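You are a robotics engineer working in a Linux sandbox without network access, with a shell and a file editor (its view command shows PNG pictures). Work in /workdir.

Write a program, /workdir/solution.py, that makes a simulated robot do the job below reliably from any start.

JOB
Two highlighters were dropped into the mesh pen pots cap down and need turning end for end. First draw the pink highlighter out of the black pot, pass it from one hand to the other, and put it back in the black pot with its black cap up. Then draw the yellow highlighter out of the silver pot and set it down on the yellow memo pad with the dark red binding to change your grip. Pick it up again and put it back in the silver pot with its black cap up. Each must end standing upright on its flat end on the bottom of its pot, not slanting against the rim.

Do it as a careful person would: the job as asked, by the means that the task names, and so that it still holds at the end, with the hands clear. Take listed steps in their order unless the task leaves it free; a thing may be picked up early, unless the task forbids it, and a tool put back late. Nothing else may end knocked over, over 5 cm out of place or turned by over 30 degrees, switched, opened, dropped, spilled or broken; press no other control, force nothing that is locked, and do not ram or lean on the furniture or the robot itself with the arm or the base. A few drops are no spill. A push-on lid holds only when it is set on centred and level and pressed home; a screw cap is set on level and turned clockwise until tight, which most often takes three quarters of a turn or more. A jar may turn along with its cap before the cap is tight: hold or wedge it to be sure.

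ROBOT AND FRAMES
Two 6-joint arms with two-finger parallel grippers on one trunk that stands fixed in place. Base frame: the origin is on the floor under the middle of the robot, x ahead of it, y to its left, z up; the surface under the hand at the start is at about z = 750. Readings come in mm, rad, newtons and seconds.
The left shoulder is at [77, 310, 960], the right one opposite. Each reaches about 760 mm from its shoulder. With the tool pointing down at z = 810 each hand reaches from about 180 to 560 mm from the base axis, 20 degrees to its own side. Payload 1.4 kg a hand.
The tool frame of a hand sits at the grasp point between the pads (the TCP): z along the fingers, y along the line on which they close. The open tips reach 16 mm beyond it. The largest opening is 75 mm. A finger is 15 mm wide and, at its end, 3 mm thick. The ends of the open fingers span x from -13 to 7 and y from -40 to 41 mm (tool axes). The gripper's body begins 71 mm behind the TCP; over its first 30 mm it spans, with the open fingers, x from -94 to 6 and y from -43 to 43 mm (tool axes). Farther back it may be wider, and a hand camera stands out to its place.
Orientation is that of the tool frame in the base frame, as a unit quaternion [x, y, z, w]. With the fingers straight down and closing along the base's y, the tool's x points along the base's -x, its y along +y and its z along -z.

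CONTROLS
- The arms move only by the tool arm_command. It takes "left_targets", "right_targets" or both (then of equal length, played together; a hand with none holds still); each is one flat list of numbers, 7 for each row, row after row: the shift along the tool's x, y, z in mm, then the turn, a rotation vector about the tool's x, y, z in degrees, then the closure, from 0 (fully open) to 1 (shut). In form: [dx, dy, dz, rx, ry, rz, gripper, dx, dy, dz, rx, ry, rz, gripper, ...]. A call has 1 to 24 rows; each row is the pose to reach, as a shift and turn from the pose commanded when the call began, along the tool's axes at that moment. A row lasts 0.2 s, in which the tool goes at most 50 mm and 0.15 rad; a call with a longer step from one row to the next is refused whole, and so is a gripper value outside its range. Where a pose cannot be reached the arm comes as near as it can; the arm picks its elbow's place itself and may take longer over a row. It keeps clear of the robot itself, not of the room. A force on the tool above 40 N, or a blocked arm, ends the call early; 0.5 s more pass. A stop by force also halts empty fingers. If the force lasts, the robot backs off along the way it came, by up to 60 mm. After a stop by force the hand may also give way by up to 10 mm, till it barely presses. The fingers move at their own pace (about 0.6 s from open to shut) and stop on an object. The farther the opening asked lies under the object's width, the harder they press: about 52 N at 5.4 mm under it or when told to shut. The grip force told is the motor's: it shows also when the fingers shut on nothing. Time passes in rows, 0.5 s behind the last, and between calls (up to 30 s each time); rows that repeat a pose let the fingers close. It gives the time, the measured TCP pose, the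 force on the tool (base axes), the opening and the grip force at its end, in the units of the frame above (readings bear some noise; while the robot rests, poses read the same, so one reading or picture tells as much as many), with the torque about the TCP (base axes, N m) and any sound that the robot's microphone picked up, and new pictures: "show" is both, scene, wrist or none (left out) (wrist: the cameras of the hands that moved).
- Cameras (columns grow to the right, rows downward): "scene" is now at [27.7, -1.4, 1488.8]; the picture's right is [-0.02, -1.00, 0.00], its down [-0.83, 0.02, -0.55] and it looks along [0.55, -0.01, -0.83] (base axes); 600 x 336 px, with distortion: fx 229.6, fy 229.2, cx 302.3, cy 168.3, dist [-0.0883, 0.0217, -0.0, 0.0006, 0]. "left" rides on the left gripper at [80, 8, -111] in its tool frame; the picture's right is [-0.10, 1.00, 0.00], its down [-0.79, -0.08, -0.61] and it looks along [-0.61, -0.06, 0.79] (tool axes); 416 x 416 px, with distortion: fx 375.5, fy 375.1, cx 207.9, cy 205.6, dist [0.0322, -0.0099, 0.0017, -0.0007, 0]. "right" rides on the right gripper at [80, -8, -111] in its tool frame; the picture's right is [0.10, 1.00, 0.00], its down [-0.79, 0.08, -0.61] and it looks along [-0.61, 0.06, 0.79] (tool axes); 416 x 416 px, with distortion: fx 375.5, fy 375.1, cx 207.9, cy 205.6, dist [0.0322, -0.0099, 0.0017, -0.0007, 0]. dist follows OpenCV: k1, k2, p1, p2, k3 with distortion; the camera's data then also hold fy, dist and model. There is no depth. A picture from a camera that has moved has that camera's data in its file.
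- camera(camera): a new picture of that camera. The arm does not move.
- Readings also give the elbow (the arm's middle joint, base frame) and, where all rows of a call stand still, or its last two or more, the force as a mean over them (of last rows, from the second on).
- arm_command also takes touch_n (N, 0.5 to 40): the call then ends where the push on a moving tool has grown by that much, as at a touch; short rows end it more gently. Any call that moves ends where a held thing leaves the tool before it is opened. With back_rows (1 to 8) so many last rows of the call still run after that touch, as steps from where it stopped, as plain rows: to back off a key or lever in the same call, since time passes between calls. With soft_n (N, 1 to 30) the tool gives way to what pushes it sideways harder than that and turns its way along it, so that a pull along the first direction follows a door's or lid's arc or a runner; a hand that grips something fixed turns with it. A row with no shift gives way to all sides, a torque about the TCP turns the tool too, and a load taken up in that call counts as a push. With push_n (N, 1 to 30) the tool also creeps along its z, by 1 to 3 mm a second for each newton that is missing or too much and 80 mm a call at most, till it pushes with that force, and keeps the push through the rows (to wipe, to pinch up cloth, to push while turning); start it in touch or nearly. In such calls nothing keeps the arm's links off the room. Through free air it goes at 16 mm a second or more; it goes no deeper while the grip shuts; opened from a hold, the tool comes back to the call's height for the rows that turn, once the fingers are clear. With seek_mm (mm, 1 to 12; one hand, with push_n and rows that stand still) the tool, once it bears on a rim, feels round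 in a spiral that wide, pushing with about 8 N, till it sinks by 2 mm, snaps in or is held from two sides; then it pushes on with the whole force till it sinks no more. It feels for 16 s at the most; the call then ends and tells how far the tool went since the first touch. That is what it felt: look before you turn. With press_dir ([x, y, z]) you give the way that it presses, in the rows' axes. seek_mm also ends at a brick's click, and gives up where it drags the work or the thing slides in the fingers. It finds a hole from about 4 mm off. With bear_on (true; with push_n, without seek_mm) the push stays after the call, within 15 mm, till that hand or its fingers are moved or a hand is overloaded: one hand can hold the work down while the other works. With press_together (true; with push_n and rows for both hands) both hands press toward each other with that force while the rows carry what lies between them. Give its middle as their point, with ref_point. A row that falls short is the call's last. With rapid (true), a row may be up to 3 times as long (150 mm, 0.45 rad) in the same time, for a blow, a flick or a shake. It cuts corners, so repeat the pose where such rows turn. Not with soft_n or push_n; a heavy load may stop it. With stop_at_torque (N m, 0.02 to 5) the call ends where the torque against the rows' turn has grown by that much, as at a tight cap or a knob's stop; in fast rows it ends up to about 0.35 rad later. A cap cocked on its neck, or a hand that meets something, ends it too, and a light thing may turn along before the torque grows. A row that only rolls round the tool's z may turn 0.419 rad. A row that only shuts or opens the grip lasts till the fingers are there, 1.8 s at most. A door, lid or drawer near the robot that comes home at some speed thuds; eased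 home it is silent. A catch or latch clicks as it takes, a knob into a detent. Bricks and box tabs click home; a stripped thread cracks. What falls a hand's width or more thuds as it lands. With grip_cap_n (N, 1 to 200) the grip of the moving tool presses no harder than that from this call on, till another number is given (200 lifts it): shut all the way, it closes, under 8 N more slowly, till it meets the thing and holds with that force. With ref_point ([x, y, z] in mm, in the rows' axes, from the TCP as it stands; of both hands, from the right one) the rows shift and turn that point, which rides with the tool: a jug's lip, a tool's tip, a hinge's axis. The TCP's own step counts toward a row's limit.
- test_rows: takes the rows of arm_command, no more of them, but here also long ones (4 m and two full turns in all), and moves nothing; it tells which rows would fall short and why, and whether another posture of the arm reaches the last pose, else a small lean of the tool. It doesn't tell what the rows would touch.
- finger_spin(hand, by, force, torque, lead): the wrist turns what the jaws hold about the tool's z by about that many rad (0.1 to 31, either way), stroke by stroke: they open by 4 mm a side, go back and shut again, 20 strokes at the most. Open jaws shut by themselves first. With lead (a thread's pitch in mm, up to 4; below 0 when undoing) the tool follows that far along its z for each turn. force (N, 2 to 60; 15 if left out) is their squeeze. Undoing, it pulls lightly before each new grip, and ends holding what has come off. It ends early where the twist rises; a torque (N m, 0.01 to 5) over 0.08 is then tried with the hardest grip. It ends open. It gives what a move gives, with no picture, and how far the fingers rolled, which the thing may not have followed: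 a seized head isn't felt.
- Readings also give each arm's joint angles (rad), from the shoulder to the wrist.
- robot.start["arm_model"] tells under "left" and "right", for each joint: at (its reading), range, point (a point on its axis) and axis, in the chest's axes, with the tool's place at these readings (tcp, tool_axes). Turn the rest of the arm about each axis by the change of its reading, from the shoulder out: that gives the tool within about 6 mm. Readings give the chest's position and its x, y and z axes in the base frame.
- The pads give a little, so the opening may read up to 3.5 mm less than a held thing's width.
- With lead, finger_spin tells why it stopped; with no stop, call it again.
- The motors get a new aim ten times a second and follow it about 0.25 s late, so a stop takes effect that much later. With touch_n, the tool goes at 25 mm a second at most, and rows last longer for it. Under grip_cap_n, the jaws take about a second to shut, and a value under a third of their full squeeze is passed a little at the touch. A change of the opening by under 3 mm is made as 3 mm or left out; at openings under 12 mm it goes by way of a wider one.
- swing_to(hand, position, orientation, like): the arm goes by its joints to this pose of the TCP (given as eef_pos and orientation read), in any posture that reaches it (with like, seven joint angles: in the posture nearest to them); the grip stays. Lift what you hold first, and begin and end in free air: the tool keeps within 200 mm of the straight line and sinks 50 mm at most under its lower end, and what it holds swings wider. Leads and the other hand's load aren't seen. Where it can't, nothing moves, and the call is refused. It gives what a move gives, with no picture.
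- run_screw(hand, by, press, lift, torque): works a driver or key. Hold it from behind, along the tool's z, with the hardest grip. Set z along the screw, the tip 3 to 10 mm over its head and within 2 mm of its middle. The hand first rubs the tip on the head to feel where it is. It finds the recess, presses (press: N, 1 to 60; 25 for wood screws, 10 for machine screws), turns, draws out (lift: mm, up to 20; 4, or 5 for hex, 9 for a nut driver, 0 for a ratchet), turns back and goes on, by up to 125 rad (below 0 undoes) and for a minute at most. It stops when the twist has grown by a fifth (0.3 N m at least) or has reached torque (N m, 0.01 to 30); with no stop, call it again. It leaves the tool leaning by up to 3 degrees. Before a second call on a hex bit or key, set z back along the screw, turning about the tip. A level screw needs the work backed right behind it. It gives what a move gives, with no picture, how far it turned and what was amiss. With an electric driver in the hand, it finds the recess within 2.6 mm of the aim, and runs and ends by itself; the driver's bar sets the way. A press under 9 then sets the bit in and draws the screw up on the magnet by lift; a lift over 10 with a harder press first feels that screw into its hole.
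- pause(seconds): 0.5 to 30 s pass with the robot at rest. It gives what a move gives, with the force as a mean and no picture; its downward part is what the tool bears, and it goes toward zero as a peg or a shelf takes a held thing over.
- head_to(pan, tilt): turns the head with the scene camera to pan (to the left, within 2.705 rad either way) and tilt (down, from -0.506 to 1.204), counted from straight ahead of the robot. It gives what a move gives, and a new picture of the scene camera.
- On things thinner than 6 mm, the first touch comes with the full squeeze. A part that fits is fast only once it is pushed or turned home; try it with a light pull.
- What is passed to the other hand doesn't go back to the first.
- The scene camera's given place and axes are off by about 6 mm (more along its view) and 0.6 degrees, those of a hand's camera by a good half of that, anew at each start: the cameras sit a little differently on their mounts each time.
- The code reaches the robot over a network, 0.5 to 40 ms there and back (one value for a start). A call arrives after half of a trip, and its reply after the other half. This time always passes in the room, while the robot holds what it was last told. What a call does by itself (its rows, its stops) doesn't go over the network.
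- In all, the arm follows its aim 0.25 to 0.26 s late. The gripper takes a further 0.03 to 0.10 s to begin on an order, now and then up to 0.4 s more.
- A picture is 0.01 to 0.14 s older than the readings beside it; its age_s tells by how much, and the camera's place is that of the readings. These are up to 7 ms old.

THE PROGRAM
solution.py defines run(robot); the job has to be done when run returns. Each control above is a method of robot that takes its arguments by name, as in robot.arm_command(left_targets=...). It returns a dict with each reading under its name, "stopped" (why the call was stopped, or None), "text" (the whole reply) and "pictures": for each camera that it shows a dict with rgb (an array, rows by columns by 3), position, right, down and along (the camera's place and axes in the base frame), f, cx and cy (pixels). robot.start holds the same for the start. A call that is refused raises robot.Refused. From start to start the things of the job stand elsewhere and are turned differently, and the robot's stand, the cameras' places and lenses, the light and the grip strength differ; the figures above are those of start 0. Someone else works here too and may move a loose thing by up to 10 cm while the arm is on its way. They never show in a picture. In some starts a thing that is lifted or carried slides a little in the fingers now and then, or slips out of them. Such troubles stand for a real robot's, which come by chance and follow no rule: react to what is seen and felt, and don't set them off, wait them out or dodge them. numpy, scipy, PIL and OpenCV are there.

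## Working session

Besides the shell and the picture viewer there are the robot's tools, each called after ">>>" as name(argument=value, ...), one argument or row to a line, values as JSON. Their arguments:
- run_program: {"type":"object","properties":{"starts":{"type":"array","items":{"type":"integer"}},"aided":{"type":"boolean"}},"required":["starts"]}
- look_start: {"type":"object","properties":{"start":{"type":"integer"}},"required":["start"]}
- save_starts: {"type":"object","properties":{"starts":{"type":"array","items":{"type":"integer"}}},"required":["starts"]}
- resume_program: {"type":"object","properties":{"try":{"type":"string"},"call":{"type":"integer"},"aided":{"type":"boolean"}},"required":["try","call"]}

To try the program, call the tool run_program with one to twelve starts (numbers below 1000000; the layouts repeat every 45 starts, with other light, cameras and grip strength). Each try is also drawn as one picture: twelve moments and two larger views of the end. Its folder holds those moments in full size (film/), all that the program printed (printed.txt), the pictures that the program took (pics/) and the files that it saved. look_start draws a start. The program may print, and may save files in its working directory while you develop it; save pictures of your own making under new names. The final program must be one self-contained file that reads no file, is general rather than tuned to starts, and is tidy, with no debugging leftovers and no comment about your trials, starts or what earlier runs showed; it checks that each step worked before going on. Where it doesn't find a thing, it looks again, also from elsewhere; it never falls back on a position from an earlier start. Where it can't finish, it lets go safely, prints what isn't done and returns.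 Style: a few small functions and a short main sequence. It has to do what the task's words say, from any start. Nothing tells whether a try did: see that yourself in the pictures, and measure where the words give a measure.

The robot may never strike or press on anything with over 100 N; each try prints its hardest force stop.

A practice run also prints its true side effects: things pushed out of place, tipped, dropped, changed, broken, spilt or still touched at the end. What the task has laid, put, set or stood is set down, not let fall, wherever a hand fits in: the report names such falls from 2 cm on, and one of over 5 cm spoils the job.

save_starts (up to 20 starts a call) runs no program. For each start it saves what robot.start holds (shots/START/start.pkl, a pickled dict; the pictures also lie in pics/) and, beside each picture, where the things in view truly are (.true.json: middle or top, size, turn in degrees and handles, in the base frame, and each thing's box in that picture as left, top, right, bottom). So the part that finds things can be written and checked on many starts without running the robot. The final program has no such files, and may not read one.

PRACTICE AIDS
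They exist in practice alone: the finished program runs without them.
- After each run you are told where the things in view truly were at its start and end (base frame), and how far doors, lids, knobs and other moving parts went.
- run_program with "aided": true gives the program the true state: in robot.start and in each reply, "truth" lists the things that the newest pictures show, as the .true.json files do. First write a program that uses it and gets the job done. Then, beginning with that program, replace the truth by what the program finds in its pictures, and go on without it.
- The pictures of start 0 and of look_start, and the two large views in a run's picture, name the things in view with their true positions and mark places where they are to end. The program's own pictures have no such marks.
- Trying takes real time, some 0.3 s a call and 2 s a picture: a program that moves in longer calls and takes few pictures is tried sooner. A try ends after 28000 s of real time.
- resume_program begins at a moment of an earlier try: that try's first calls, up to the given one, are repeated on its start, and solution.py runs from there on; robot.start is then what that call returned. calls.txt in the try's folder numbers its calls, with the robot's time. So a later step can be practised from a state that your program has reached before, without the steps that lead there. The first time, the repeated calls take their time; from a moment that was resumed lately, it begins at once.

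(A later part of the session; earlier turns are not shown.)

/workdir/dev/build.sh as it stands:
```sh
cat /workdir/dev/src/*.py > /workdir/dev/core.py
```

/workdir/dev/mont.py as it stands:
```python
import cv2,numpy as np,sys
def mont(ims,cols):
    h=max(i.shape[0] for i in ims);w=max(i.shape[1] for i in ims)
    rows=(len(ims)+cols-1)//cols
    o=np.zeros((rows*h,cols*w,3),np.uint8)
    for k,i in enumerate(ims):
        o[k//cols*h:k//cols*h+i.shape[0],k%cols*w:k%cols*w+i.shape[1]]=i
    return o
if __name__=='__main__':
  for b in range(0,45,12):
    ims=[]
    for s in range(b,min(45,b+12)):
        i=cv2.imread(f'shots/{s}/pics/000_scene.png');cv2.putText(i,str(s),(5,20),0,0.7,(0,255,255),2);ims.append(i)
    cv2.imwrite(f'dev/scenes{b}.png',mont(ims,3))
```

```bash
cd /workdir/dev/src; cat c_arms.py d_desk.py
```

```text
# ---------------------------------------------------------------- arms

LOW = np.array([-2.583, -1.535, 0.49, -1.535, 0.2, -2.059])
HIGH = np.array([3.019, 2.059, 2.8, 1.535, 2.94, 2.059])
FRICTION = np.array([0.15, 0.5, 0.3, 0.2, 0.33, 0.25]) * DEG  # how far each joint trails its aim
# Spread of an arm's errors: joint offsets, wrist sag, base shift, base tilt, camera turn.
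ERRORS = np.r_[np.array([0.8, 1.1, 1.1, 2.2, 2.2, 2.4, 0.7]) * DEG, 4, 4, 2, [0.7 * DEG] * 2, [0.35 * DEG] * 3]
FLANGE = frame([166.3, 0, -44], X, -Z)
WIDE, AJAR, SHUT = 75.0, 40.0, 0.0  # openings of the fingers
STANDOFF = 75.0  # how far from a grip the hand begins and ends its straight way
# Spheres that fill a finger (x, z, radius) and the rest of the hand (x, y, z, radius).
FINGER = np.array([[4.5, 14.3, 1.7], [-1.5, 14.3, 1.7], [4.5, 8, 2.3], [-7.5, 8, 2.3], [4, 1, 3], [-13, 1, 3],
                   [3, -10, 4.5], [-23, -10, 4.5], [1, -22, 7], [-35, -22, 7], [-2, -38, 11], [-28, -38, 11],
                   [-54, -38, 11], [-5, -54, 14], [-35, -54, 14], [-62, -54, 14], [-82, -54, 12]])
PALM = np.r_[grid([-74, -44, -14], [-24, 24], [-80], [30]), grid([-44], [0], [-115, -145, -170], [40])]
STALK = np.array([[15, 0, -140, 18], [42, 0, -140, 18], [68, 0, -138, 18], [88, 0, -120, 32]])


def links(side, q):
    """Poses of the shoulder, the elbow, the wrist and the tool at these joint angles."""
    a, b, c, d, e, f = np.moveaxis(q, -1, 0)
    shoulder = rigid([60, 300 * side, 960], along(-side * a, Z)) @ rigid(20 * X, along(b, Y))
    elbow = shoulder @ rigid(264 * Z, along(c - np.pi / 2, Y))
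    wrist = elbow @ rigid([245, 0, 60], along(d, Y))
    hand = wrist @ rigid(74 * X, along(side * (e - np.pi / 2), Z)) @ rigid(turn=along(-side * f, X))
    return shoulder, elbow, wrist, hand @ FLANGE


def joints_for(side, tool):
    """Joint angles for tool poses; the elbow comes out straight where they are too far."""
    hand = tool @ inverse(FLANGE)
    x, y, z = np.moveaxis(hand[..., :3, 3] - [60, 300 * side, 960], -1, 0)
    yaw = np.arctan2(y, x)
    m = rigid(turn=along(-yaw, Z)) @ hand
    pitch, swing = np.arctan2(-m[..., 2, 0], m[..., 0, 0]), np.arcsin(m[..., 1, 0].clip(-1, 1))
    out, up = np.hypot(x, y) - 20 - 74 * np.cos(pitch), z + 74 * np.sin(pitch)
    upper, fore = 264, np.hypot(245, 60)
    bend = np.arccos(np.clip((out ** 2 + up ** 2 - upper ** 2 - fore ** 2) / (2 * upper * fore), -1, 1))
    b = np.arctan2(out, up) - np.arctan2(fore * np.sin(bend), upper + fore * np.cos(bend))
    c = bend + np.arctan2(60, 245)
    return np.stack([-side * yaw, b, c, pitch - b - c + np.pi / 2, np.pi / 2 + side * swing,
                     side * np.arctan2(m[..., 1, 2], m[..., 1, 1])], -1)


def slack(q):
    return np.minimum(q - LOW, HIGH - q)


class Arm:
    """One arm. Its q are joint readings; its poses are true ones, after the errors found so far."""

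    def __init__(self, robot, name, side):
        self.robot, self.name, self.side, self.camera = robot, name, side, Camera()
        self.errors, self.opening = np.zeros(len(ERRORS)), WIDE
        self.held = None  # the pose of a held pen, in the tool's axes
        self.claims = []  # postures that the other arm has to leave room for
        self.retreat = None  # the pose in free air that the hand goes straight to from a tight place
        self.read(robot.start)
        self.aim, self.lead, self.trim = self.q, np.zeros(6), np.zeros(6)
        self.mount = inverse(self.pose()) @ camera_pose(robot.start["pictures"][name])

    def read(self, reply):
        self.q, self.gap = np.delete(reply[self.name + "_joint angles"], 2), reply[self.name + "_finger_gap"]

    def base(self):
        pivot = rigid([60, 300 * self.side, 920])
        return pivot @ rigid(self.errors[7:10], [*self.errors[10:12], 0]) @ inverse(pivot)

    def offsets(self, q):
        return self.errors[:6] + along(self.errors[6] * np.sin(q[..., 1:4].sum(-1)), np.eye(6)[3])

    def frames(self, q):
        return self.base() @ np.array(links(self.side, q + self.offsets(q)))

    def pose(self, q=None):
        return self.frames(self.q if q is None else q)[-1]

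    def eye(self, q):
        return self.pose(q) @ rigid(turn=self.errors[12:]) @ self.mount

    def solve(self, tool):
        q = joints_for(self.side, inverse(self.base()) @ tool)
        return q - self.offsets(q - self.errors[:6])

    def parts(self, q, opening):
        """The arm as groups of spheres (centres, radii), the two fingers first."""
        shoulder, elbow, wrist, tool = self.frames(q)
        x, z, r = FINGER.T
        groups = [(tool, np.c_[x, sign * (opening / 2 + r), z, r]) for sign in (-1, 1)]
        groups += [(tool, PALM), (tool, STALK), (wrist, grid([0, 45], [0], [0], [48])),
                   (elbow, grid([60, 120, 180], [0], [55], [50])), (shoulder, grid([0], [0], [130, 200, 264], [55]))]
        return [(apply(pose, spheres[:, :3]), spheres[:, 3]) for pose, spheres in groups]

    def spheres(self, q, opening, held=None):
        parts = self.parts(q, opening)
        if held is not None:
            parts.append((apply(self.pose(q) @ held, along(np.linspace(4, PEN_LENGTH - 4, 9), Z)), np.full(9, 9.0)))
        return np.concatenate([centres for centres, _ in parts], -2), np.concatenate([radii for _, radii in parts])

    def send(self, aims, show="none"):
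        """One call of the robot; it raises a setback after a stop, a short row or a slip."""
        rows = between(links(self.side, self.aim)[-1], links(self.side, np.array(aims))[-1])
        rows = np.c_[rows[:, :3], rows[:, 3:] / DEG, np.full(len(rows), 1 - self.opening / WIDE)]
        try:
            reply = self.robot.arm_command(**{self.name + "_targets": rows.ravel().tolist()}, show=show)
        except self.robot.Refused as why:
            raise Setback(f"the {self.name} arm refused a move: {why}") from why
        self.read(reply)
        self.aim = aims[-1]
        trouble = reply["stopped"] or (abs(self.aim - self.q).max() > 6 * DEG and "it fell short")
        if trouble:
            self.aim, self.trim = self.q, np.zeros(6)
        if self.held is not None and self.gap < PEN_RADIUS:
            self.held, trouble = None, "the pen slipped out"
        if trouble:
            raise Setback(f"{self.name} arm: {trouble}")
        return reply

    def follow(self, path, pace):
        """Go through finely spaced postures, leading the friction, by about pace mm a row."""
        aims = [self.aim]
        for q, step in zip(path, np.diff(np.vstack([self.q, path]), axis=0)):
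            self.lead = np.clip(self.lead + 8 * step, -FRICTION, FRICTION)
            aims.append(q + self.lead + self.trim)
        tools = links(self.side, np.array(aims))[-1]
        steps = between(tools[:-1], tools[1:])
        effort = np.max([norm(steps[:, :3]) / pace, norm(steps[:, 3:]) / 0.14, abs(np.diff(aims, axis=0)).max(1) / 0.15], 0)
        effort = np.r_[0, np.cumsum(effort + 1e-6)]
        marks = np.r_[np.linspace(0, effort[-1], int(effort[-1]) + 2)[1:], effort[-1]]
        rows = np.stack([np.interp(marks, effort, joint) for joint in np.transpose(aims)], 1)
        for part in np.array_split(rows, len(rows) // 22 + 1):
            self.send(part)

    def glide(self, tool, pace=20, tolerance=3.0):
        """Go straight to a pose, then make up for what the soft joints leave undone."""
        start = self.pose()
        steps = np.linspace(0, between(start, tool), 30)[1:]
        path = self.solve(start @ rigid(steps[:, :3], steps[:, 3:]))
        if slack(path[-1]).min() < -0.02 or abs(np.diff(path, axis=0)).max() > 0.1:
            raise Setback(f"the {self.name} hand cannot go straight there")
        self.follow(path, pace)
        for _ in range(5):
            miss = between(self.pose(), tool)
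            if max(norm(miss[:3]), norm(miss[3:]) / (0.6 * DEG)) < tolerance:
                break
            self.trim = self.trim + 0.6 * (path[-1] - self.q)
            self.follow(path[-1:], 40)

    def withdraw(self):
        if self.retreat is not None:
            tool, self.retreat = self.retreat, None
            self.glide(tool, tolerance=10)

    def grip(self, opening):
        self.opening = opening
        self.send([self.aim] * 2)

    def let_go(self, *openings):
        """Open by these stages, and back off along the fingers."""
        self.held, self.claims, self.retreat = None, [], self.pose() @ rigid(-STANDOFF * Z)
        for opening in openings:
            self.grip(opening)
        self.withdraw()


# ---------------------------------------------------------------- the desk, and ways across it

FAR = 5000
# Boxes (low corner, high corner) that the arms stay out of: the desk's sides and back, the trunk.
KEEP_OUT = np.array([[[-FAR, 400, 0], [FAR, FAR, 930]], [[-FAR, 540, 0], [FAR, FAR, FAR]],
                     [[250, -FAR, 0], [FAR, -470, 1100]], [[720, -FAR, 0], [FAR, FAR, 1000]],
                     [[-FAR, -170, 0], [70, 170, FAR]]])
RANDOM = np.random.default_rng(0)


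def distance_to(name, pose, points):
    local = (points - pose[:3, 3]) @ pose[:3, :3]
    if name == "pad":
        return norm((abs(local) - [*PAD_HALF, PAD_TOP]).clip(0))
    radius, half = (PEN_RADIUS, PEN_LENGTH / 2) if name in POT_OF else (POT_RADIUS, POT_RIM / 2)
    return np.hypot((norm(local[..., :2]) - radius).clip(0), (abs(local[..., 2] - half) - half).clip(0))


def distance_to_spheres(centres, radii, points):
    parts = np.array_split(points.reshape(-1, 3), points.size // 30000 + 1)
    return np.concatenate([(cdist(part, centres) - radii).min(1) for part in parts]).reshape(points.shape[:-1])


def cheapest(cost, what):
    """The index of the lowest cost."""
    if not np.isfinite(cost).any():
        raise Setback(f"there is no way to {what}")
    return np.unravel_index(np.argmin(cost), np.shape(cost))


class Desk:
    """The two arms, and what is known of the things before them."""

    def __init__(self, robot):
        self.robot, self.camera = robot, Camera()
        self.arms = left, right = Arm(robot, "left", 1), Arm(robot, "right", -1)
        left.other, right.other = right, left
        self.floor = TABLE + 125  # the arms stay this high until they are calibrated
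        self.things = {}  # poses of the pad, the pots and the pens that no hand holds
        self.sightings = []  # (name, arm, its joints, the thing's pose in its camera's axes)
        self.homes = {}  # where a pot belongs that has been carried nearer
        self.takers = {}  # the arm that a pen has been passed to
        self.laid = False  # whether the yellow pen has rested on the pad

    def distances(self, points, other):
        """From the points to the desk, the zones, each thing and, if one is given, the other arm."""
        yield points[..., 2] - self.floor
        for low, high in KEEP_OUT:
            yield norm(np.maximum(low - points, points - high).clip(0))
        for name, pose in self.things.items():
            yield distance_to(name, pose, points)
        for q in [other.q] + other.claims if other else []:
            yield distance_to_spheres(*other.spheres(q, other.gap, other.held), points) - 15

    def room(self, arm, q, opening, held=None, other=None):
        centres, radii = arm.spheres(q, opening, held)
        return np.array([(distance - radii).min(-1) for distance in self.distances(centres, other)])

    def rate(self, arm, tools, opening=AJAR, margin=0, other=None):
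        """The cost of tool poses: it rises near joint limits and obstacles, and is infinite beyond."""
        q, cost = arm.solve(tools), np.full(tools.shape[:-2], np.inf)
        within = slack(q).min(-1) > 0.06
        if within.any():
            room = self.room(arm, q[within], opening, None, other) - margin
            strain = np.exp(-slack(q[within]) / 0.2).sum(-1) + np.exp(-room.clip(0) / 5).sum(0)
            cost[within] = np.where(room.min(0) > 0, strain, np.inf)
        return cost

    def rate_visits(self, arm, tools, lift, opening=AJAR):
        """The cost of reaching tool poses along the fingers, and of lifting from there."""
        cost = np.zeros(tools.shape[:-2])
        for stops in (tools, tools @ rigid(-20 * Z), tools @ rigid(-STANDOFF * Z), rigid(lift) @ tools):
            possible = np.isfinite(cost)
            cost[possible] += self.rate(arm, stops[possible], opening)
        return cost

    def route(self, arm, goal):
        """The shortest clear way to a posture, directly or by one or two others; or None."""
        def room(q):
            return self.room(arm, q, max(arm.opening, arm.gap), arm.held, arm.other)

        ends = room(np.array([arm.q, goal]))
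        for count, spread in [(1, 0)] + [(40, spread) for spread in np.geomspace(0.12, 0.9, 12)]:
            corners = np.tile(np.linspace(arm.q, goal, 4), (count, 1, 1))
            corners[:, 1:3] += spread * (RANDOM.normal(size=(count, 1, 6)) + 0.5 * RANDOM.normal(size=(count, 2, 6)))
            corners[:, 1:3] = corners[:, 1:3].clip(LOW + 0.03, HIGH - 0.03)
            paths = np.concatenate([np.linspace(corners[:, k], corners[:, k + 1], 12, axis=1) for k in range(3)], 1)
            gone = np.cumsum(norm(np.diff(arm.pose(paths)[..., :3, 3], axis=1, prepend=arm.pose()[:3, 3] + 0 * paths[:, :1, :3])), 1)
            need = np.minimum(ends[:, :1, None] - 2 + 0.15 * gone, ends[:, 1:, None] - 2 + 0.15 * (gone[:, -1:] - gone))
            clear = (room(paths) > need.clip(None, 25)).all((0, 2))
            if clear.any():
                return paths[clear][norm(np.diff(paths[clear], axis=1)).sum(1).argmin()]
        return None

    def travel(self, arm, tool):
        goal = arm.solve(tool)
        path = self.route(arm, goal)
        if path is None:
            raise Setback(f"the {arm.name} arm finds no clear way")
        arm.trim = np.zeros(6)
        arm.follow(path, 45)

    def park(self, arm):
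        tool = frame([320, 380 * arm.side, 1040], np.array([0.3, 0, -1]), -X)
        if abs(arm.solve(tool) - arm.q).max() > 0.15:
            self.travel(arm, tool)

    def calibrate(self):
        """Find the arms' errors with which everything sighted stands level on the desk, and still."""
        names, arms, q, seen = (np.array(column) for column in zip(*self.sightings))
        pairs = [pair for name in set(names) for pair in zip(*[np.flatnonzero(names == name)[k:] for k in (0, 1)])]
        before, after = np.array(pairs, int).reshape(-1, 2).T
        pad = names == "pad"

        def sighted(errors):
            for arm, own in zip(self.arms, errors.reshape(2, -1)):
                arm.errors = own
            return np.where((arms == self.arms[0])[:, None, None], *[arm.eye(q) for arm in self.arms]) @ seen

        def misfit(errors):
            poses = sighted(errors)
            moved = poses[after] - poses[before]
            tilt = poses[:, :2, 2] / np.where(pad, 0.25 * DEG, 0.6 * DEG)[:, None]
            turned = moved[pad[after], :2, 0] / (0.25 * DEG)
            return np.r_[tilt.ravel(), poses[:, 2, 3] - TABLE, moved[:, :2, 3].ravel(), turned.ravel()]

        errors = np.concatenate([arm.errors for arm in self.arms])
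        for outlier in (8, 4, 2):
            errors = minimise(misfit, errors, np.tile(ERRORS, 2), outlier)
        for name, pose in zip(names, sighted(errors)):
            self.things[name] = frame([*pose[:2, 3], TABLE], Z, pose[:3, 0])
```

```bash
cd /workdir/dev/src; cat e_looking.py g_main.py
```

```text
# ---------------------------------------------------------------- looking

DESK = grid(np.arange(170, 740, 5), np.arange(-440, 440, 5), [TABLE])
FLIP = rigid(PEN_LENGTH * Z, np.pi * X)
BOX = grid([-1, 1], [-1, 1], [0, 1])
EXTENT = {"pad": BOX * [*PAD_HALF, PAD_TOP], **{pot: BOX * [36, 36, POT_RIM] for pot in POT_OF.values()},
          **{pen: BOX * [22, 22, PEN_LENGTH] for pen in POT_OF}}


def hide_arm(view, arm, within, margin):
    for centres, radii in arm.parts(arm.q, arm.gap):
        near = norm(centres - view.pose[:3, 3]) < within
        view.hide(centres[near], radii[near] + margin)


def snapshot(arm, target):
    """A view by a hand's camera, less what the arms cover of things as near as the target."""
    picture = arm.send([arm.aim], "wrist")["pictures"][arm.name]
    view = arm.camera.view(picture, arm.eye(arm.q))
    for centres, radii in arm.parts(arm.q, arm.gap)[:3]:
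        view.hide(centres, radii)
    hide_arm(view, arm.other, norm(target - view.pose[:3, 3]), 2)
    return view


def look_at(desk, arm, points, nearest=200, shun=lambda toward, q: 0):
    """Move a hand's camera to where it sees the points past its fingers, and take a view."""
    count, target = 4000, points.mean(0)
    rise, bearing = RANDOM.uniform(0.4, 1.4, count), RANDOM.uniform(0, 2 * np.pi, count)
    toward = np.c_[np.cos(rise) * np.cos(bearing), np.cos(rise) * np.sin(bearing), np.sin(rise)]
    distance = nearest + RANDOM.exponential(100, count)
    eyes = frame(target + along(distance, toward), -toward, RANDOM.normal(size=(count, 3)))
    eyes = eyes @ rigid(turn=along(RANDOM.uniform(-0.3, -0.05, count), X))
    local = apply(inverse(eyes), points)
    across, down = abs(local[..., 0] / local[..., 2]), local[..., 1] / local[..., 2]
    framed = (across < 0.48) & (down > -0.48) & ((down < -0.13) | (across < 0.22) & (down < 0.3))
    rays = np.linspace(target + 80 * toward, eyes[:, :3, 3], 8)
    blocked = np.min(list(desk.distances(rays, arm.other))[1:], (0, 1)) < 12
    tools = eyes @ inverse(arm.mount)
    q = arm.solve(tools)
    cost = desk.rate(arm, tools, WIDE, 30, arm.other) + 8 * (1 - framed.mean(1)) + 6 * blocked
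    arm.opening = WIDE
    desk.travel(arm, tools[cheapest(cost + distance / 120 + 0.3 * norm(q - arm.q) + shun(toward, q), "get a view")])
    return snapshot(arm, target)


def potted(desk, name, pen):
    return distance_to(POT_OF[name], desk.things[POT_OF[name]], pen_point(pen)) == 0


def lying(desk, middles, axes):
    """Poses of a pen that lies on the pad or the desk."""
    on_pad = distance_to("pad", desk.things["pad"], middles * [1, 1, 0] + TABLE * Z) == 0
    middles, axes = middles * [1, 1, 0] + along(TABLE + PEN_RADIUS + PAD_TOP * on_pad, Z), unit(axes * [1, 1, 0])
    return frame(middles - PEN_LENGTH / 2 * axes, axes, Z)


def places(desk, name, view, near=DESK):
    """Poses in which a thing may rest: on these points of the desk or, for a pen, in its pot."""
    if name == "pad":
        return (rigid(showing(view, name, near + PAD_TOP * Z) - PAD_TOP * Z)[:, None] @ spins(36)).reshape(-1, 4, 4)
    if name not in POT_OF:
        return rigid(near)
    axes = circle(48)
    middles = showing(view, name, near + 12 * Z)[:, None] + (PEN_LENGTH - PEN_BARREL) / 2 * axes
    feet = grid(*[np.linspace(-27, 27, 9)] * 2, [POT_FLOOR + 2])
    feet = feet[norm(feet[:, :2]) < 29][:, None]
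    leaning, upright = frame(feet, 28.5 * axes + POT_RIM * Z - feet), rigid(feet - 2 * Z)
    potted = desk.things[POT_OF[name]] @ np.concatenate([leaning, upright], 1).reshape(-1, 4, 4)
    return np.r_[potted, potted @ FLIP, lying(desk, middles, axes).reshape(-1, 4, 4)]


def best_match(views, name, poses, least):
    """The pose that fits the colours in the views best, or None if none scores enough."""
    score = scores(views, name, poses) if len(poses) else np.zeros(1)
    return poses[score.argmax()] if score.max() > least else None


def around(point, radius):
    return DESK[norm((DESK - point)[:, :2]) < radius]


def sight(desk, arm, view, name):
    """Measure the pad or a pot in a hand's view, and calibrate the arms anew with it."""
    pose = best_match([view], name, places(desk, name, view, around(desk.things[name][:3, 3], 140)), 0.3)
    if pose is None:
        return False
    pose, share = fit([view], name, pose, pose, 15, 4 * DEG, (14, 10, 7, 5, 3, 2, 2))
    if share < 0.4:
        return False
    desk.sightings.append((name, arm, arm.q, inverse(view.pose) @ pose))
    desk.calibrate()
    view.pose = arm.eye(arm.q)
    return True


def inspect(desk, arm, name):
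    """Measure the pad or a pot from a posture unlike those before."""
    before = [q for _, looker, q, _ in desk.sightings if looker is arm] or [arm.q + 9]
    view = look_at(desk, arm, apply(desk.things[name], EXTENT[name]), 280,
                   lambda toward, q: 6 * np.exp(-cdist(q, before).min(1)))
    return sight(desk, arm, view, name)


def inspect_pen(desk, arm, name):
    """Measure a pen that rests somewhere, from two sides."""
    views, first, pot = [], np.zeros(3), POT_OF[name]
    for _ in range(2):
        pen = desk.things[name]
        inside = potted(desk, name, pen)
        points = np.r_[apply(pen, EXTENT[name]), apply(desk.things[pot], EXTENT[pot])[:8 * inside]]
        view = look_at(desk, arm, points, 220, lambda toward, q: 4 * (toward @ first).clip(0.4) + 3 * (toward @ pen[:3, 2]) ** 2
                       + 6 * (0.75 - toward[:, 2]).clip(0))
        if inside and not sight(desk, arm, view, pot):
            return False
        views, first = [view] + views, unit(view.pose[:3, 3] - pen_point(pen))
        pen = best_match(views, name, places(desk, name, view, around(pen_point(pen), 160)), 0.25)
        if pen is None:
            return False
        desk.things[name] = pen
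    pen, share = fit(views, name, pen, rigid(pen_point(pen)), 5, 5 * DEG)
    flat = abs(pen[2, 2]) < 2 * DEG and abs(pen_point(lying(desk, pen_point(pen), pen[:3, 2]) - pen)[2]) < 3
    desk.things[name] = lying(desk, pen_point(pen), pen[:3, 2]) if flat else frame(pen[:3, 3], pen[:3, 2], Z + X / 1e3)
    return share > 0.3


def head_view(desk, pan, tilt):
    for arm in desk.arms:
        desk.park(arm)
    picture = desk.robot.head_to(pan=pan, tilt=tilt)["pictures"]["scene"]
    view = desk.camera.view(picture, camera_pose(picture))
    for arm in desk.arms:
        hide_arm(view, arm, FAR, 12)
    return view


def wide_views(desk):
    """Views of the whole desk: by the head, then by the hands that are free."""
    for pan, tilt in ((0.1, 1.0), (0.5, 0.85), (-0.3, 1.15)):
        yield head_view(desk, pan, tilt)
    for spot in grid([330, 540], [-220, 20, 260], [TABLE]):
        yield look_at(desk, free_arm(desk, spot), spot + BOX * [110, 110, 0], 330)


def free_arm(desk, point):
    """The nearer of the empty hands, with the other one out of its way."""
    arm = min(desk.arms, key=lambda arm: (arm.held is not None, -arm.side * point[1]))
    desk.park(arm.other)
    return arm


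def locate(desk, name):
    """Measure a thing where it was last, or else search the desk for it."""
    def confirmed():
        arm = free_arm(desk, desk.things[name][:3, 3])
        return inspect_pen(desk, arm, name) if name in POT_OF else inspect(desk, arm, name)

    if name in desk.things and confirmed():
        return
    for view in wide_views(desk):
        if name in POT_OF:
            guess(desk, view, POT_OF[name])
        if guess(desk, view, name) and confirmed():
            return
    raise Setback(f"no sign of: {name}")


def guess(desk, view, name):
    pose = best_match([view], name, places(desk, name, view), 0.25 if name in POT_OF else 0.5)
    if pose is not None:
        desk.things[name] = pose
    return pose is not None


def watch_held(holder, name, lookers):
    """The pose of a held pen, as the first of these hands sees it."""
    tool = holder.pose()
    views = [snapshot(arm, pen_point(tool @ holder.held)) for arm in lookers]
    grip = holder.pose() @ rigid(8 * Z)
    changes = grid(np.linspace(-50, 50, 41) * DEG, np.linspace(-24, 24, 17), [-3, 0, 3])
    poses = (grip @ rigid(along(changes[:, 2], Y), along(changes[:, 0], Y)) @ inverse(grip)
             @ tool @ holder.held @ rigid(along(changes[:, 1], Z)))
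    pen = poses[np.argmax(scores(views, name, poses) - abs(changes) @ [0.1, 0.002, 0.005])]
    pen, share = fit(views, name, pen, grip, np.array([4, 1.5, 4]), np.array([1.5, 4, 1.5]) * DEG)
    if share < 0.12:
        raise Setback(f"the {name} pen does not show in the hand")
    held = inverse(holder.pose()) @ pen
    holder.held = frame(held[:3, 3], held[:3, 2], np.cross(Y, held[:3, 2]))
    return pen


def find_camera(arm, pictures):
    """Correct the place of a hand's camera by where the open fingers show in its pictures."""
    view = View(pictures[0].lens, arm.mount, np.mean([view.image for view in pictures], 0))
    fingers, share = fit([view], "fingers", np.eye(4), np.eye(4), 4, 0.3 * DEG, (24, 16, 10, 6, 3, 2, 2))
    if share > 0.5:
        arm.mount = inverse(fingers) @ arm.mount


def survey(desk):
    """Find everything roughly, then calibrate each arm by looking at it from several postures."""
    names = ["pad", *POT_OF.values(), *POT_OF]
    for view in wide_views(desk):
        if all([name in desk.things or guess(desk, view, name) for name in names[:3]]):
            break
    else:
        raise Setback("the pad and the pots were not all found")
    for name in POT_OF:
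        desk.things[name] = desk.things[POT_OF[name]] @ rigid(POT_FLOOR * Z)
        guess(desk, view, name)
    for arm in desk.arms:
        desk.park(arm.other)
        for name in ("pad", "pad", "silver pot", "pad", "black pot", "pad"):
            if not (inspect(desk, arm, name) or inspect(desk, arm, name)):
                locate(desk, name)
                desk.park(arm.other)
        find_camera(arm, arm.camera.views)
        desk.calibrate()
    desk.floor = TABLE


# ---------------------------------------------------------------- the job

def stands(desk, name):
    return desk.things[name][2, 2] > np.cos(4 * DEG) and potted(desk, name, desk.things[name])


def recover(desk):
    for arm in desk.arms:
        arm.claims = []
        try:
            if arm.retreat is not None and arm.held is None:
                arm.grip(max(arm.opening, 26))
            arm.withdraw()
        except Setback as why:
            print(why)


def turn_over(desk, name):
    """Take a pen from step to step, until it is seen standing cap up in its pot."""
    put_on = None
    for _ in range(24):
        try:
            holder = next((arm for arm in desk.arms if arm.held is not None), None)
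            if holder:
                put_on = go_on(desk, holder, name)
                continue
            locate(desk, name)
            if may_stand(desk, name) and stands(desk, name):
                return True
            if name == "yellow" and put_on == "pad":
                desk.laid |= distance_to("pad", desk.things["pad"], pen_point(desk.things[name])) < PEN_RADIUS + 2
            put_on = None
            pick(desk, name)
        except Setback as why:
            print(f"{name} pen: {why}")
            recover(desk)
    return False


def run(robot):
    desk = Desk(robot)
    survey(desk)
    for name in POT_OF:
        print(name, turn_over(desk, name))
    for arm in desk.arms:
        desk.park(arm)
```

```bash
cd /workdir/dev/src; cat f_steps.py
```

```text
# ---------------------------------------------------------------- steps

def grip_choices():
    """Poses of a pen in the tool's axes, for grips at either end, and a cost for each."""
    grips, costs = [], []
    for angle, depth in grid([-75, -60, -45, -20, 0, 20, 40, 60, 75, 90, 105], [4, 11]):
        free, pinch = np.sin(angle * DEG) * X + np.cos(angle * DEG) * Z, np.array([1, 0, depth])
        for origin, axis in ((pinch - 10 * free, free), (pinch + (PEN_LENGTH - 13) * free, -free)):
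            grips.append(frame(origin, axis, np.cross(Y, axis)))
            costs.append(0.15 * (depth - 4) + 1.5 * (angle < -30))
    return np.array(grips), np.array(costs)


GRIPS, GRIP_COSTS = grip_choices()
RAISES = np.array([0, 1, 2, 4, 7, 11])  # how far short of its support a pen may have to be let go
HOVER = {"pad": 70 * Z, **{pot: 112 * Z for pot in POT_OF.values()}}


def by_cap(grips):
    return norm(grips[..., :3, 3]) > PEN_LENGTH / 2


def way_out(pen):
    """The lift that takes a pen out of a pot without dragging on the wall or the rim."""
    return 115 * unit(Z + 0.7 * pen[2, 2] * pen[:3, 2])


def stand_options(desk, arm, name, grips):
    """For each grip: poses of the pen upright in its pot, free end down, and their costs."""
    pot = POT_OF[name]
    pens = desk.homes.get(pot, desk.things[pot]) @ rigid(POT_FLOOR * Z) @ spins(36)
    pens = np.where(by_cap(grips)[:, None, None, None], pens, pens @ FLIP)
    return pens, desk.rate_visits(arm, pens @ inverse(grips)[:, None], HOVER[pot])


def stand_cost(desk, arm, name):
    return np.where(by_cap(GRIPS), stand_options(desk, arm, name, GRIPS)[1].min(1), np.inf)


def finish_cost(desk, arm, name):
    """For each grip by this arm: the cost of standing the pen, directly or by way of the other hand."""
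    if name in desk.takers:
        return stand_cost(desk, arm, name) + (0 if arm is desk.takers[name] else np.inf)
    passing = (GRIP_COSTS + stand_cost(desk, arm.other, name)).min() + 10 * by_cap(GRIPS)
    return passing if name == "pink" else np.where(by_cap(GRIPS), stand_cost(desk, arm, name), passing + 12)


def lay_options(desk, arm, name, grips):
    """For each grip: poses of the pen on the pad, and their costs, with that of going on from there."""
    pad, spots, axes = desk.things["pad"], grid([-22, 0, 22], [-40, 0, 40], [0])[:, None], circle(24)
    pens = lying(desk, apply(pad, spots), axes @ pad[:3, :3].T).reshape(-1, 1, 4, 4) @ spins(2)
    overhang = (abs(spots) + PEN_LENGTH / 2 * abs(axes) - [*PAD_HALF, 0]).clip(0).sum(-1)
    regrip = 50
    for taker in desk.arms:
        for grip, cost in zip(GRIPS, GRIP_COSTS + finish_cost(desk, taker, name)):
            if np.isfinite(cost):
                regrip = np.minimum(regrip, cost + desk.rate_visits(taker, pens @ inverse(grip), 115 * Z).min(1))
    onward = regrip + (norm(spots) / 40 + overhang / 15).ravel()
    cost = desk.rate_visits(arm, pens @ inverse(grips)[:, None, None], HOVER["pad"]) + onward[:, None]
    return np.tile(pens.reshape(-1, 4, 4), (len(grips), 1, 1, 1)), cost.reshape(len(grips), -1)


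def onward_cost(desk, arm, name, pen):
    """For each grip by this arm: the cost of all that follows the pick."""
    finish = finish_cost(desk, arm, name)
    if arm is not desk.takers.get(name, arm) or name == "pink" and potted(desk, name, pen) and name not in desk.takers:
        return finish
    lay = lay_options(desk, arm, name, GRIPS)[1].min(1)
    return lay if name == "yellow" and not desk.laid else np.minimum(finish, lay + 20)


def plan_pick(desk, name):
    """Costs by arm, grip and turn about the pen, and the pen's poses for those turns."""
    pen = desk.things.pop(name)
    onward = [onward_cost(desk, arm, name, pen) + GRIP_COSTS for arm in desk.arms]
    desk.things[name], pens = pen, pen @ spins(36)
    tools = pens @ inverse(GRIPS)[:, None]
    return np.array([desk.rate_visits(arm, tools, way_out(pen)) + cost[:, None] for arm, cost in zip(desk.arms, onward)]), pens


def carry_pot(desk, arm, name, goal):
    """Carry a pen's pot by its rim to another place."""
    pot, lift = POT_OF[name], rigid(14 * Z)
    locate(desk, pot)
    start = desk.things.pop(pot)
    shift, radial = rigid(goal[:3, 3] - start[:3, 3]), np.tile(circle(24), (2, 1))
    rim = frame(start[:3, 3] + POT_WALL * radial + (POT_RIM - 9) * Z, -Z, np.cross(Z, radial) * np.repeat([1, -1], 24)[:, None])
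    tools = rim @ rigid(turn=along(np.linspace(-30, 45, 6) * DEG, Y))[:, None] @ rigid(-8 * Z)
    cost = desk.rate_visits(arm, tools, 14 * Z, 26) + 0.2 * abs(np.arange(6) - 3)[:, None]
    desk.things.pop(name, None)
    cost += desk.rate_visits(arm, shift @ tools, 14 * Z, 26)
    desk.things[pot] = start
    tool = tools[cheapest(cost, f"carry the {pot}")]
    desk.park(arm.other)
    desk.travel(arm, tool @ rigid(-STANDOFF * Z))
    if not sight(desk, arm, snapshot(arm, start[:3, 3]), pot) or norm(desk.things[pot][:3, 3] - start[:3, 3]) > 6:
        raise Setback(f"the {pot} is not where it was")
    arm.opening, arm.retreat = 26, arm.pose()
    arm.glide(tool @ rigid(-25 * Z))
    arm.glide(tool, 10, 1.5)
    arm.grip(SHUT)
    for stop in (lift @ tool, lift @ shift @ tool, shift @ tool):
        arm.retreat = stop @ rigid(-STANDOFF * Z)
        arm.glide(stop, 8, 2)
    desk.things[pot] = goal
    arm.let_go(26)
    locate(desk, pot)


def fetch_pot(desk, name):
    """Bring a pot nearer to the arm that cannot reach it."""
    pot = POT_OF[name]
    here = desk.things[pot]
    far = max(desk.arms, key=lambda arm: -arm.side * here[1, 3])
    reach = norm(np.r_[here[None, :3, 3], DESK][:, :2] - [60, 300 * far.side])
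    way = np.linspace(here[:3, 3], DESK, 10)
    free = (reach[1:] < min(reach[0] - 35, 715)) & (distance_to("pad", desk.things["pad"], DESK) > POT_RADIUS + 6)
    for other in set(POT_OF.values()) - {pot}:
        free &= distance_to(other, desk.things[other], way).min(0) > POT_RADIUS + 25
    goal = DESK[cheapest(np.where(free, norm(DESK - here[:3, 3]), np.inf), f"bring the {pot} nearer")]
    desk.homes.setdefault(pot, here)
    carry_pot(desk, far.other, name, rigid(goal))


def return_pot(desk, arm, name):
    pot = POT_OF[name]
    carry_pot(desk, arm, name, desk.homes[pot])
    if norm(desk.things[pot][:3, 3] - desk.homes[pot][:3, 3]) < 25:
        del desk.homes[pot]


def close_on(desk, arm, pen, grip, observe):
    """Reach for a pen along the fingers, correcting the way by what is seen, and grip it."""
    arm.opening = AJAR
    desk.travel(arm, pen @ inverse(grip) @ rigid(-STANDOFF * Z))
    arm.retreat = arm.pose()
    for distance, tolerance in ((30, 3), (0, 1), (0, 1)):
        seen = observe()
        pen = frame(seen[:3, 3], seen[:3, 2], pen[:3, 0])
        arm.glide(pen @ inverse(grip) @ rigid(-distance * Z), 12, tolerance)
    arm.grip(SHUT)
    if abs(arm.gap - 2 * PEN_RADIUS + 1.5) > 3.5:
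        raise Setback(f"the {arm.name} hand missed the pen")
    arm.held, arm.retreat = grip, None


def pick(desk, name):
    def observe():
        pen = desk.things[name]
        view = snapshot(arm, pen_point(pen))
        pen = best_match([view], name, rigid(grid(*[np.linspace(-10, 10, 11)] * 2, [0])) @ pen, 0.08)
        if pen is None:
            raise Setback(f"the {name} pen is not where it was")
        desk.things[name] = fit([view], name, pen, rigid(pen_point(pen)), np.array([3, 3, 0.3]), np.array([0.3, 0.3, 1.5]) * DEG)[0]
        return desk.things[name]

    cost, pens = plan_pick(desk, name)
    if np.isinf(cost).all() and name == "pink" and name not in desk.takers and potted(desk, name, pens[0]):
        return fetch_pot(desk, name)
    which, grip, turn = cheapest(cost, f"grip the {name} pen")
    arm = desk.arms[which]
    desk.park(arm.other)
    close_on(desk, arm, pens[turn], GRIPS[grip], observe)
    arm.retreat = rigid(way_out(desk.things.pop(name))) @ arm.pose()
    arm.withdraw()


def plan_handover(desk, giver, name):
    """Where the giver holds the pen out, and the pen's pose and grip for the other hand."""
    taker = giver.other
    grip_cost = GRIP_COSTS + stand_cost(desk, taker, name).clip(None, 30)
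    grip_cost[by_cap(GRIPS) == by_cap(giver.held)] = np.inf
    grips = np.argsort(grip_cost)[:3]
    middles = RANDOM.uniform([330, -100, 890], [480, 150, 990], (400, 3))
    pens = (frame(middles, RANDOM.normal(size=(400, 3))) @ rigid(-PEN_LENGTH / 2 * Z))[:, None] @ spins(12)
    offers, takes = pens @ inverse(giver.held), pens[:, None] @ inverse(GRIPS[grips])[:, None]
    give, take = desk.rate_visits(giver, offers, -30 * Z), desk.rate_visits(taker, takes, -30 * Z) + grip_cost[grips, None]
    total = give.min(1) + take.min((1, 2)) + middles[:, 2] / 200
    plans = []
    for k in np.argsort(total)[:min(40, np.isfinite(total).sum())]:
        offer, (grip, turn) = offers[k, give[k].argmin()], cheapest(take[k], "take the pen")
        (a, a_radii), (b, b_radii) = [arm.spheres(arm.solve(tool @ rigid(along([0, -STANDOFF], Z))), AJAR)
                                      for arm, tool in ((giver, offer), (taker, takes[k, grip, turn]))]
        apart = min((distance_to_spheres(centres, a_radii, b) - b_radii).min() for centres in a)
        plans.append((total[k] + np.exp((50 - apart) / 10), offer, pens[k, turn], GRIPS[grips[grip]]))
    return plans[cheapest([plan[0] for plan in plans], "pass the pen")[0]][1:]


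def hand_over(desk, giver, name):
    taker = giver.other
    offer, pen, grip = plan_handover(desk, giver, name)
    desk.park(taker)
    desk.travel(giver, offer)
    close_on(desk, taker, pen, grip, lambda: watch_held(giver, name, [taker, giver]))
    desk.takers[name] = taker
    giver.let_go(AJAR + 10)
    desk.park(giver)


def put(desk, arm, name, support, pens, cost):
    """Set the held pen down on the pad or in its pot, while the other hand watches from the side."""
    def goal():
        target = rigid(desk.things[support][:3, 3] - planned_for) @ pen
        tools = rigid(along(RAISES, Z)) @ target @ inverse(arm.held)
        return tools[cheapest(desk.rate(arm, tools) + RAISES, f"set the {name} pen down")]

    pen, planned_for, helper = pens[cheapest(cost, f"set the {name} pen down")], desk.things[support][:3, 3], arm.other
    hover, tool = rigid(HOVER[support]), goal()
    desk.park(helper)
    desk.travel(arm, hover @ tool)
    arm.claims = list(arm.solve(np.array([tool, tool @ rigid(-STANDOFF * Z)])))
    points = np.r_[apply(desk.things[support], EXTENT[support]), apply(hover @ pen, EXTENT[name] * [0.5, 0.5, 0.8])]
    view = look_at(desk, helper, points, 240, lambda toward, q: 5 * (1 - abs(toward @ tool[:3, 1])))
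    if not sight(desk, helper, view, support):
        locate(desk, support)
        raise Setback(f"the {support} was not in sight")
    if norm(desk.things[support][:3, 3] - planned_for) > 15:
        raise Setback(f"the {support} has been moved")
    watch_held(arm, name, [arm, helper])
    arm.retreat = hover @ goal()
    arm.glide(arm.retreat)
    for _ in range(3):
        tool = goal()
        arm.glide(rigid(7 * Z) @ tool, 20, 1.5)
        watch_held(arm, name, [arm, helper])
        if norm(between(tool, goal())[3:]) < 1.5 * DEG:
            break
    arm.glide(goal(), 2, 1)
    desk.things[name] = arm.pose() @ arm.held
    arm.let_go(*([21, AJAR] if support == "pad" else [AJAR + 15]))
    return support


def may_stand(desk, name):
    return name in desk.takers if name == "pink" else desk.laid


def go_on(desk, arm, name):
    """Take the next step with a held pen: stand it, pass it, lay it down or else put it back."""
    pot, held = POT_OF[name], arm.held[None]
    if pot in desk.homes:
        return return_pot(desk, arm.other, name)
    pens, cost = stand_options(desk, arm, name, held)
    if may_stand(desk, name) and by_cap(arm.held) and np.isfinite(cost).any():
        return put(desk, arm, name, pot, pens, cost)
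    passing = name == "pink" or desk.laid and not by_cap(arm.held)
    if passing and name not in desk.takers and np.isfinite(stand_cost(desk, arm.other, name)).any():
        return hand_over(desk, arm, name)
    lay_pens, lay_cost = lay_options(desk, arm, name, held)
    if np.isfinite(lay_cost).any():
        return put(desk, arm, name, "pad", lay_pens, lay_cost)
    return put(desk, arm, name, pot, pens, cost)
```

```bash
cd /workdir; cat > solution.py <<'E'
import sys
sys.path.insert(0, '/workdir/dev')
from wrap import run
E
sh dev/build.sh; cat runs/009_start11/trace.txt | tail -30; cat dev/mm.py
```

```text
[46 85s]  match pink 0.76 
[46 85s]  fit 20 pink share 0.22 moved [-1.4 -4.2 -0.8  0.1 -0.1 -0.2] mid[517.3 234.6 810. ] ax[  8.2  50.1 -86.2] tilt 149.5
[48 87s]  glide left miss [ 0.9  0.1 -0.1  0.2  0.1  0. ] tol 1 at [510.8 206.2 860.1]
[49 88s]  grip left 0.0 gap 13.7
[50 90s] Traceback (most recent call last):
  File "/workdir/dev/wrap.py", line 68, in run
    try: (main or core.run)(Proxy(robot))
         ~~~~~~~~~~~~~~~~~~^^^^^^^^^^^^^^
  File "/workdir/dev/core.py", line 1150, in run
    print(name, turn_over(desk, name))
                ~~~~~~~~~^^^^^^^^^^^^
  File "/workdir/dev/wrap.py", line 33, in g
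    r=f(*a,**k)
  File "/workdir/dev/core.py", line 1139, in turn_over
    pick(desk, name)
    ~~~~^^^^^^^^^^^^
  File "/workdir/dev/wrap.py", line 33, in g
    r=f(*a,**k)
  File "/workdir/dev/core.py", line 1017, in pick
    arm.withdraw()
    ~~~~~~~~~~~~^^
  File "/workdir/dev/core.py", line 485, in withdraw
    self.glide(tool, tolerance=10)
    ~~~~~~~~~~^^^^^^^^^^^^^^^^^^^^
  File "/workdir/dev/wrap.py", line 34, in g
    if after: after(r,*a,**k)
              ~~~~~^^^^^^^^^^
TypeError: a_glide() got an unexpected keyword argument 'tolerance'

[50 90s] cpu 5.955892194
import sys,glob,cv2,os
from mont import mont
# usage: mm.py out cols scale files...
out,cols,sc=sys.argv[1],int(sys.argv[2]),float(sys.argv[3]);ims=[]
for f in sys.argv[4:]:
    i=cv2.imread(f);i=cv2.resize(i,None,fx=sc,fy=sc,interpolation=cv2.INTER_AREA if sc<1 else cv2.INTER_CUBIC)
    cv2.putText(i,os.path.basename(f)[:-4],(3,12),0,0.45,(0,255,255),1);ims.append(i)
cv2.imwrite(out,mont(ims,cols))
```

>>> run_program(
  starts=[1,11],
)

```text
start 1: the program ran to its end; ended at 391 s after 238 calls; force stops 0; side effects: none; picture: runs/011_start1/film.png
truly, at the start (base frame, mm): highlighter middle [462.0, 130.0, 816.0], turned -132.0 degrees; pen pot top [455.0, 136.0, 754.0], turned -131.0 degrees; highlighter middle [400.0, -188.0, 815.0], turned -169.0 degrees; memo pad middle [300.0, -48.0, 754.0], turned -112.0 degrees; pen pot spare top [400.0, -180.0, 754.0], turned 0.0 degrees; artificial flower bunch middle [257.0, 461.0, 852.0], turned 4.0 degrees; marker cap middle [392.0, 465.0, 862.0], turned 83.0 degrees; marker cap middle [406.0, 465.0, 862.0], turned 90.0 degrees; marker cap middle [403.0, 507.0, 861.0], turned 180.0 degrees; flower pot middle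 [273.0, 478.0, 781.0], turned 4.0 degrees; black-capped marker middle [393.0, 446.0, 814.0], turned 83.0 degrees; pen pot middle [400.0, -180.0, 799.0], turned 0.0 degrees; blue-capped marker middle [406.0, 446.0, 814.0], turned 90.0 degrees; red-capped marker middle [404.0, 488.0, 814.0], turned 180.0 degrees; highlighter cap middle [400.0, -163.0, 773.0], turned -169.0 degrees; ballpoint cap middle [491.0, 409.0, 865.0], turned 90.0 degrees
truly, at the end (base frame, mm): highlighter middle [454.0, 137.0, 815.0], turned -150.0 degrees; pen pot top [451.0, 135.0, 754.0], turned -125.0 degrees; highlighter middle [400.0, -190.0, 815.0], turned 25.0 degrees; memo pad middle [300.0, -48.0, 754.0], turned -112.0 degrees; pen pot spare top [401.0, -189.0, 754.0], turned 1.0 degrees; artificial flower bunch middle [257.0, 461.0, 852.0], turned 4.0 degrees; marker cap middle [392.0, 465.0, 862.0], turned 83.0 degrees; marker cap middle [406.0, 465.0, 862.0], turned 90.0 degrees; marker cap middle [403.0, 507.0, 861.0], turned 180.0 degrees; ballpoint cap middle [491.0, 409.0, 865.0], turned 90.0 degrees; black-capped marker middle [393.0, 446.0, 814.0], turned 83.0 degrees; ballpoint cap middle [491.0, 445.0, 862.0], turned 89.0 degrees; blue-capped marker middle [406.0, 446.0, 814.0], turned 90.0 degrees; ballpoint cap middle [511.0, 409.0, 865.0], turned 22.0 degrees; highlighter cap middle [400.0, -190.0, 864.0], turned 25.0 degrees; ballpoint cap middle [514.0, 445.0, 862.0], turned 8.0 degrees
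[86] pink True
[104] yellow pen: the left hand missed the pen
[127] yellow pen: the left hand missed the pen
[149] yellow pen: the left hand missed the pen
[237] yellow True

start 11: the program ran to its end; ended at 291 s after 179 calls; force stops 0; side effects: none; picture: runs/011_start11/film.png
truly, at the start (base frame, mm): highlighter middle [510.0, 238.0, 816.0], turned 171.0 degrees; pen pot top [511.0, 247.0, 754.0], turned 171.0 degrees; highlighter middle [450.0, -138.0, 815.0], turned -169.0 degrees; memo pad middle [322.0, 98.0, 754.0], turned -120.0 degrees; artificial flower bunch middle [307.0, 511.0, 852.0], turned 4.0 degrees; marker cap middle [442.0, 515.0, 862.0], turned 83.0 degrees; flower pot middle [323.0, 528.0, 781.0], turned 4.0 degrees; marker cap middle [456.0, 515.0, 862.0], turned 90.0 degrees; marker cap middle [453.0, 557.0, 861.0], turned 180.0 degrees; pen pot middle [450.0, -130.0, 799.0], turned 0.0 degrees; highlighter cap middle [450.0, -113.0, 773.0], turned -169.0 degrees; black-capped marker middle [443.0, 496.0, 814.0], turned 83.0 degrees; blue-capped marker middle [456.0, 496.0, 814.0], turned 90.0 degrees; red-capped marker middle [454.0, 538.0, 814.0], turned 180.0 degrees; ballpoint cap middle [541.0, 459.0, 865.0], turned 90.0 degrees; ballpoint cap middle [541.0, 495.0, 862.0], turned 89.0 degrees
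truly, at the end (base frame, mm): highlighter middle [501.0, 251.0, 815.0], turned -76.0 degrees; pen pot top [501.0, 252.0, 754.0], turned -170.0 degrees; highlighter middle [450.0, -126.0, 815.0], turned 29.0 degrees; memo pad middle [322.0, 98.0, 754.0], turned -120.0 degrees; artificial flower bunch middle [307.0, 511.0, 852.0], turned 4.0 degrees; marker cap middle [453.0, 557.0, 861.0], turned 180.0 degrees; highlighter cap middle [501.0, 251.0, 864.0], turned -76.0 degrees; ballpoint cap middle [541.0, 459.0, 865.0], turned 90.0 degrees; blue-capped marker middle [456.0, 496.0, 814.0], turned 90.0 degrees; flower pot middle [323.0, 528.0, 781.0], turned 4.0 degrees; ballpoint cap middle [541.0, 495.0, 862.0], turned 89.0 degrees; red-capped marker middle [454.0, 538.0, 814.0], turned 180.0 degrees; ballpoint cap middle [564.0, 495.0, 862.0], turned 8.0 degrees; highlighter cap middle [450.0, -126.0, 864.0], turned 29.0 degrees; pen pot middle [501.0, 252.0, 799.0], turned -170.0 degrees; pen stand middle [500.0, 509.0, 791.0], turned 0.0 degrees
[96] pink True
[178] yellow True
```

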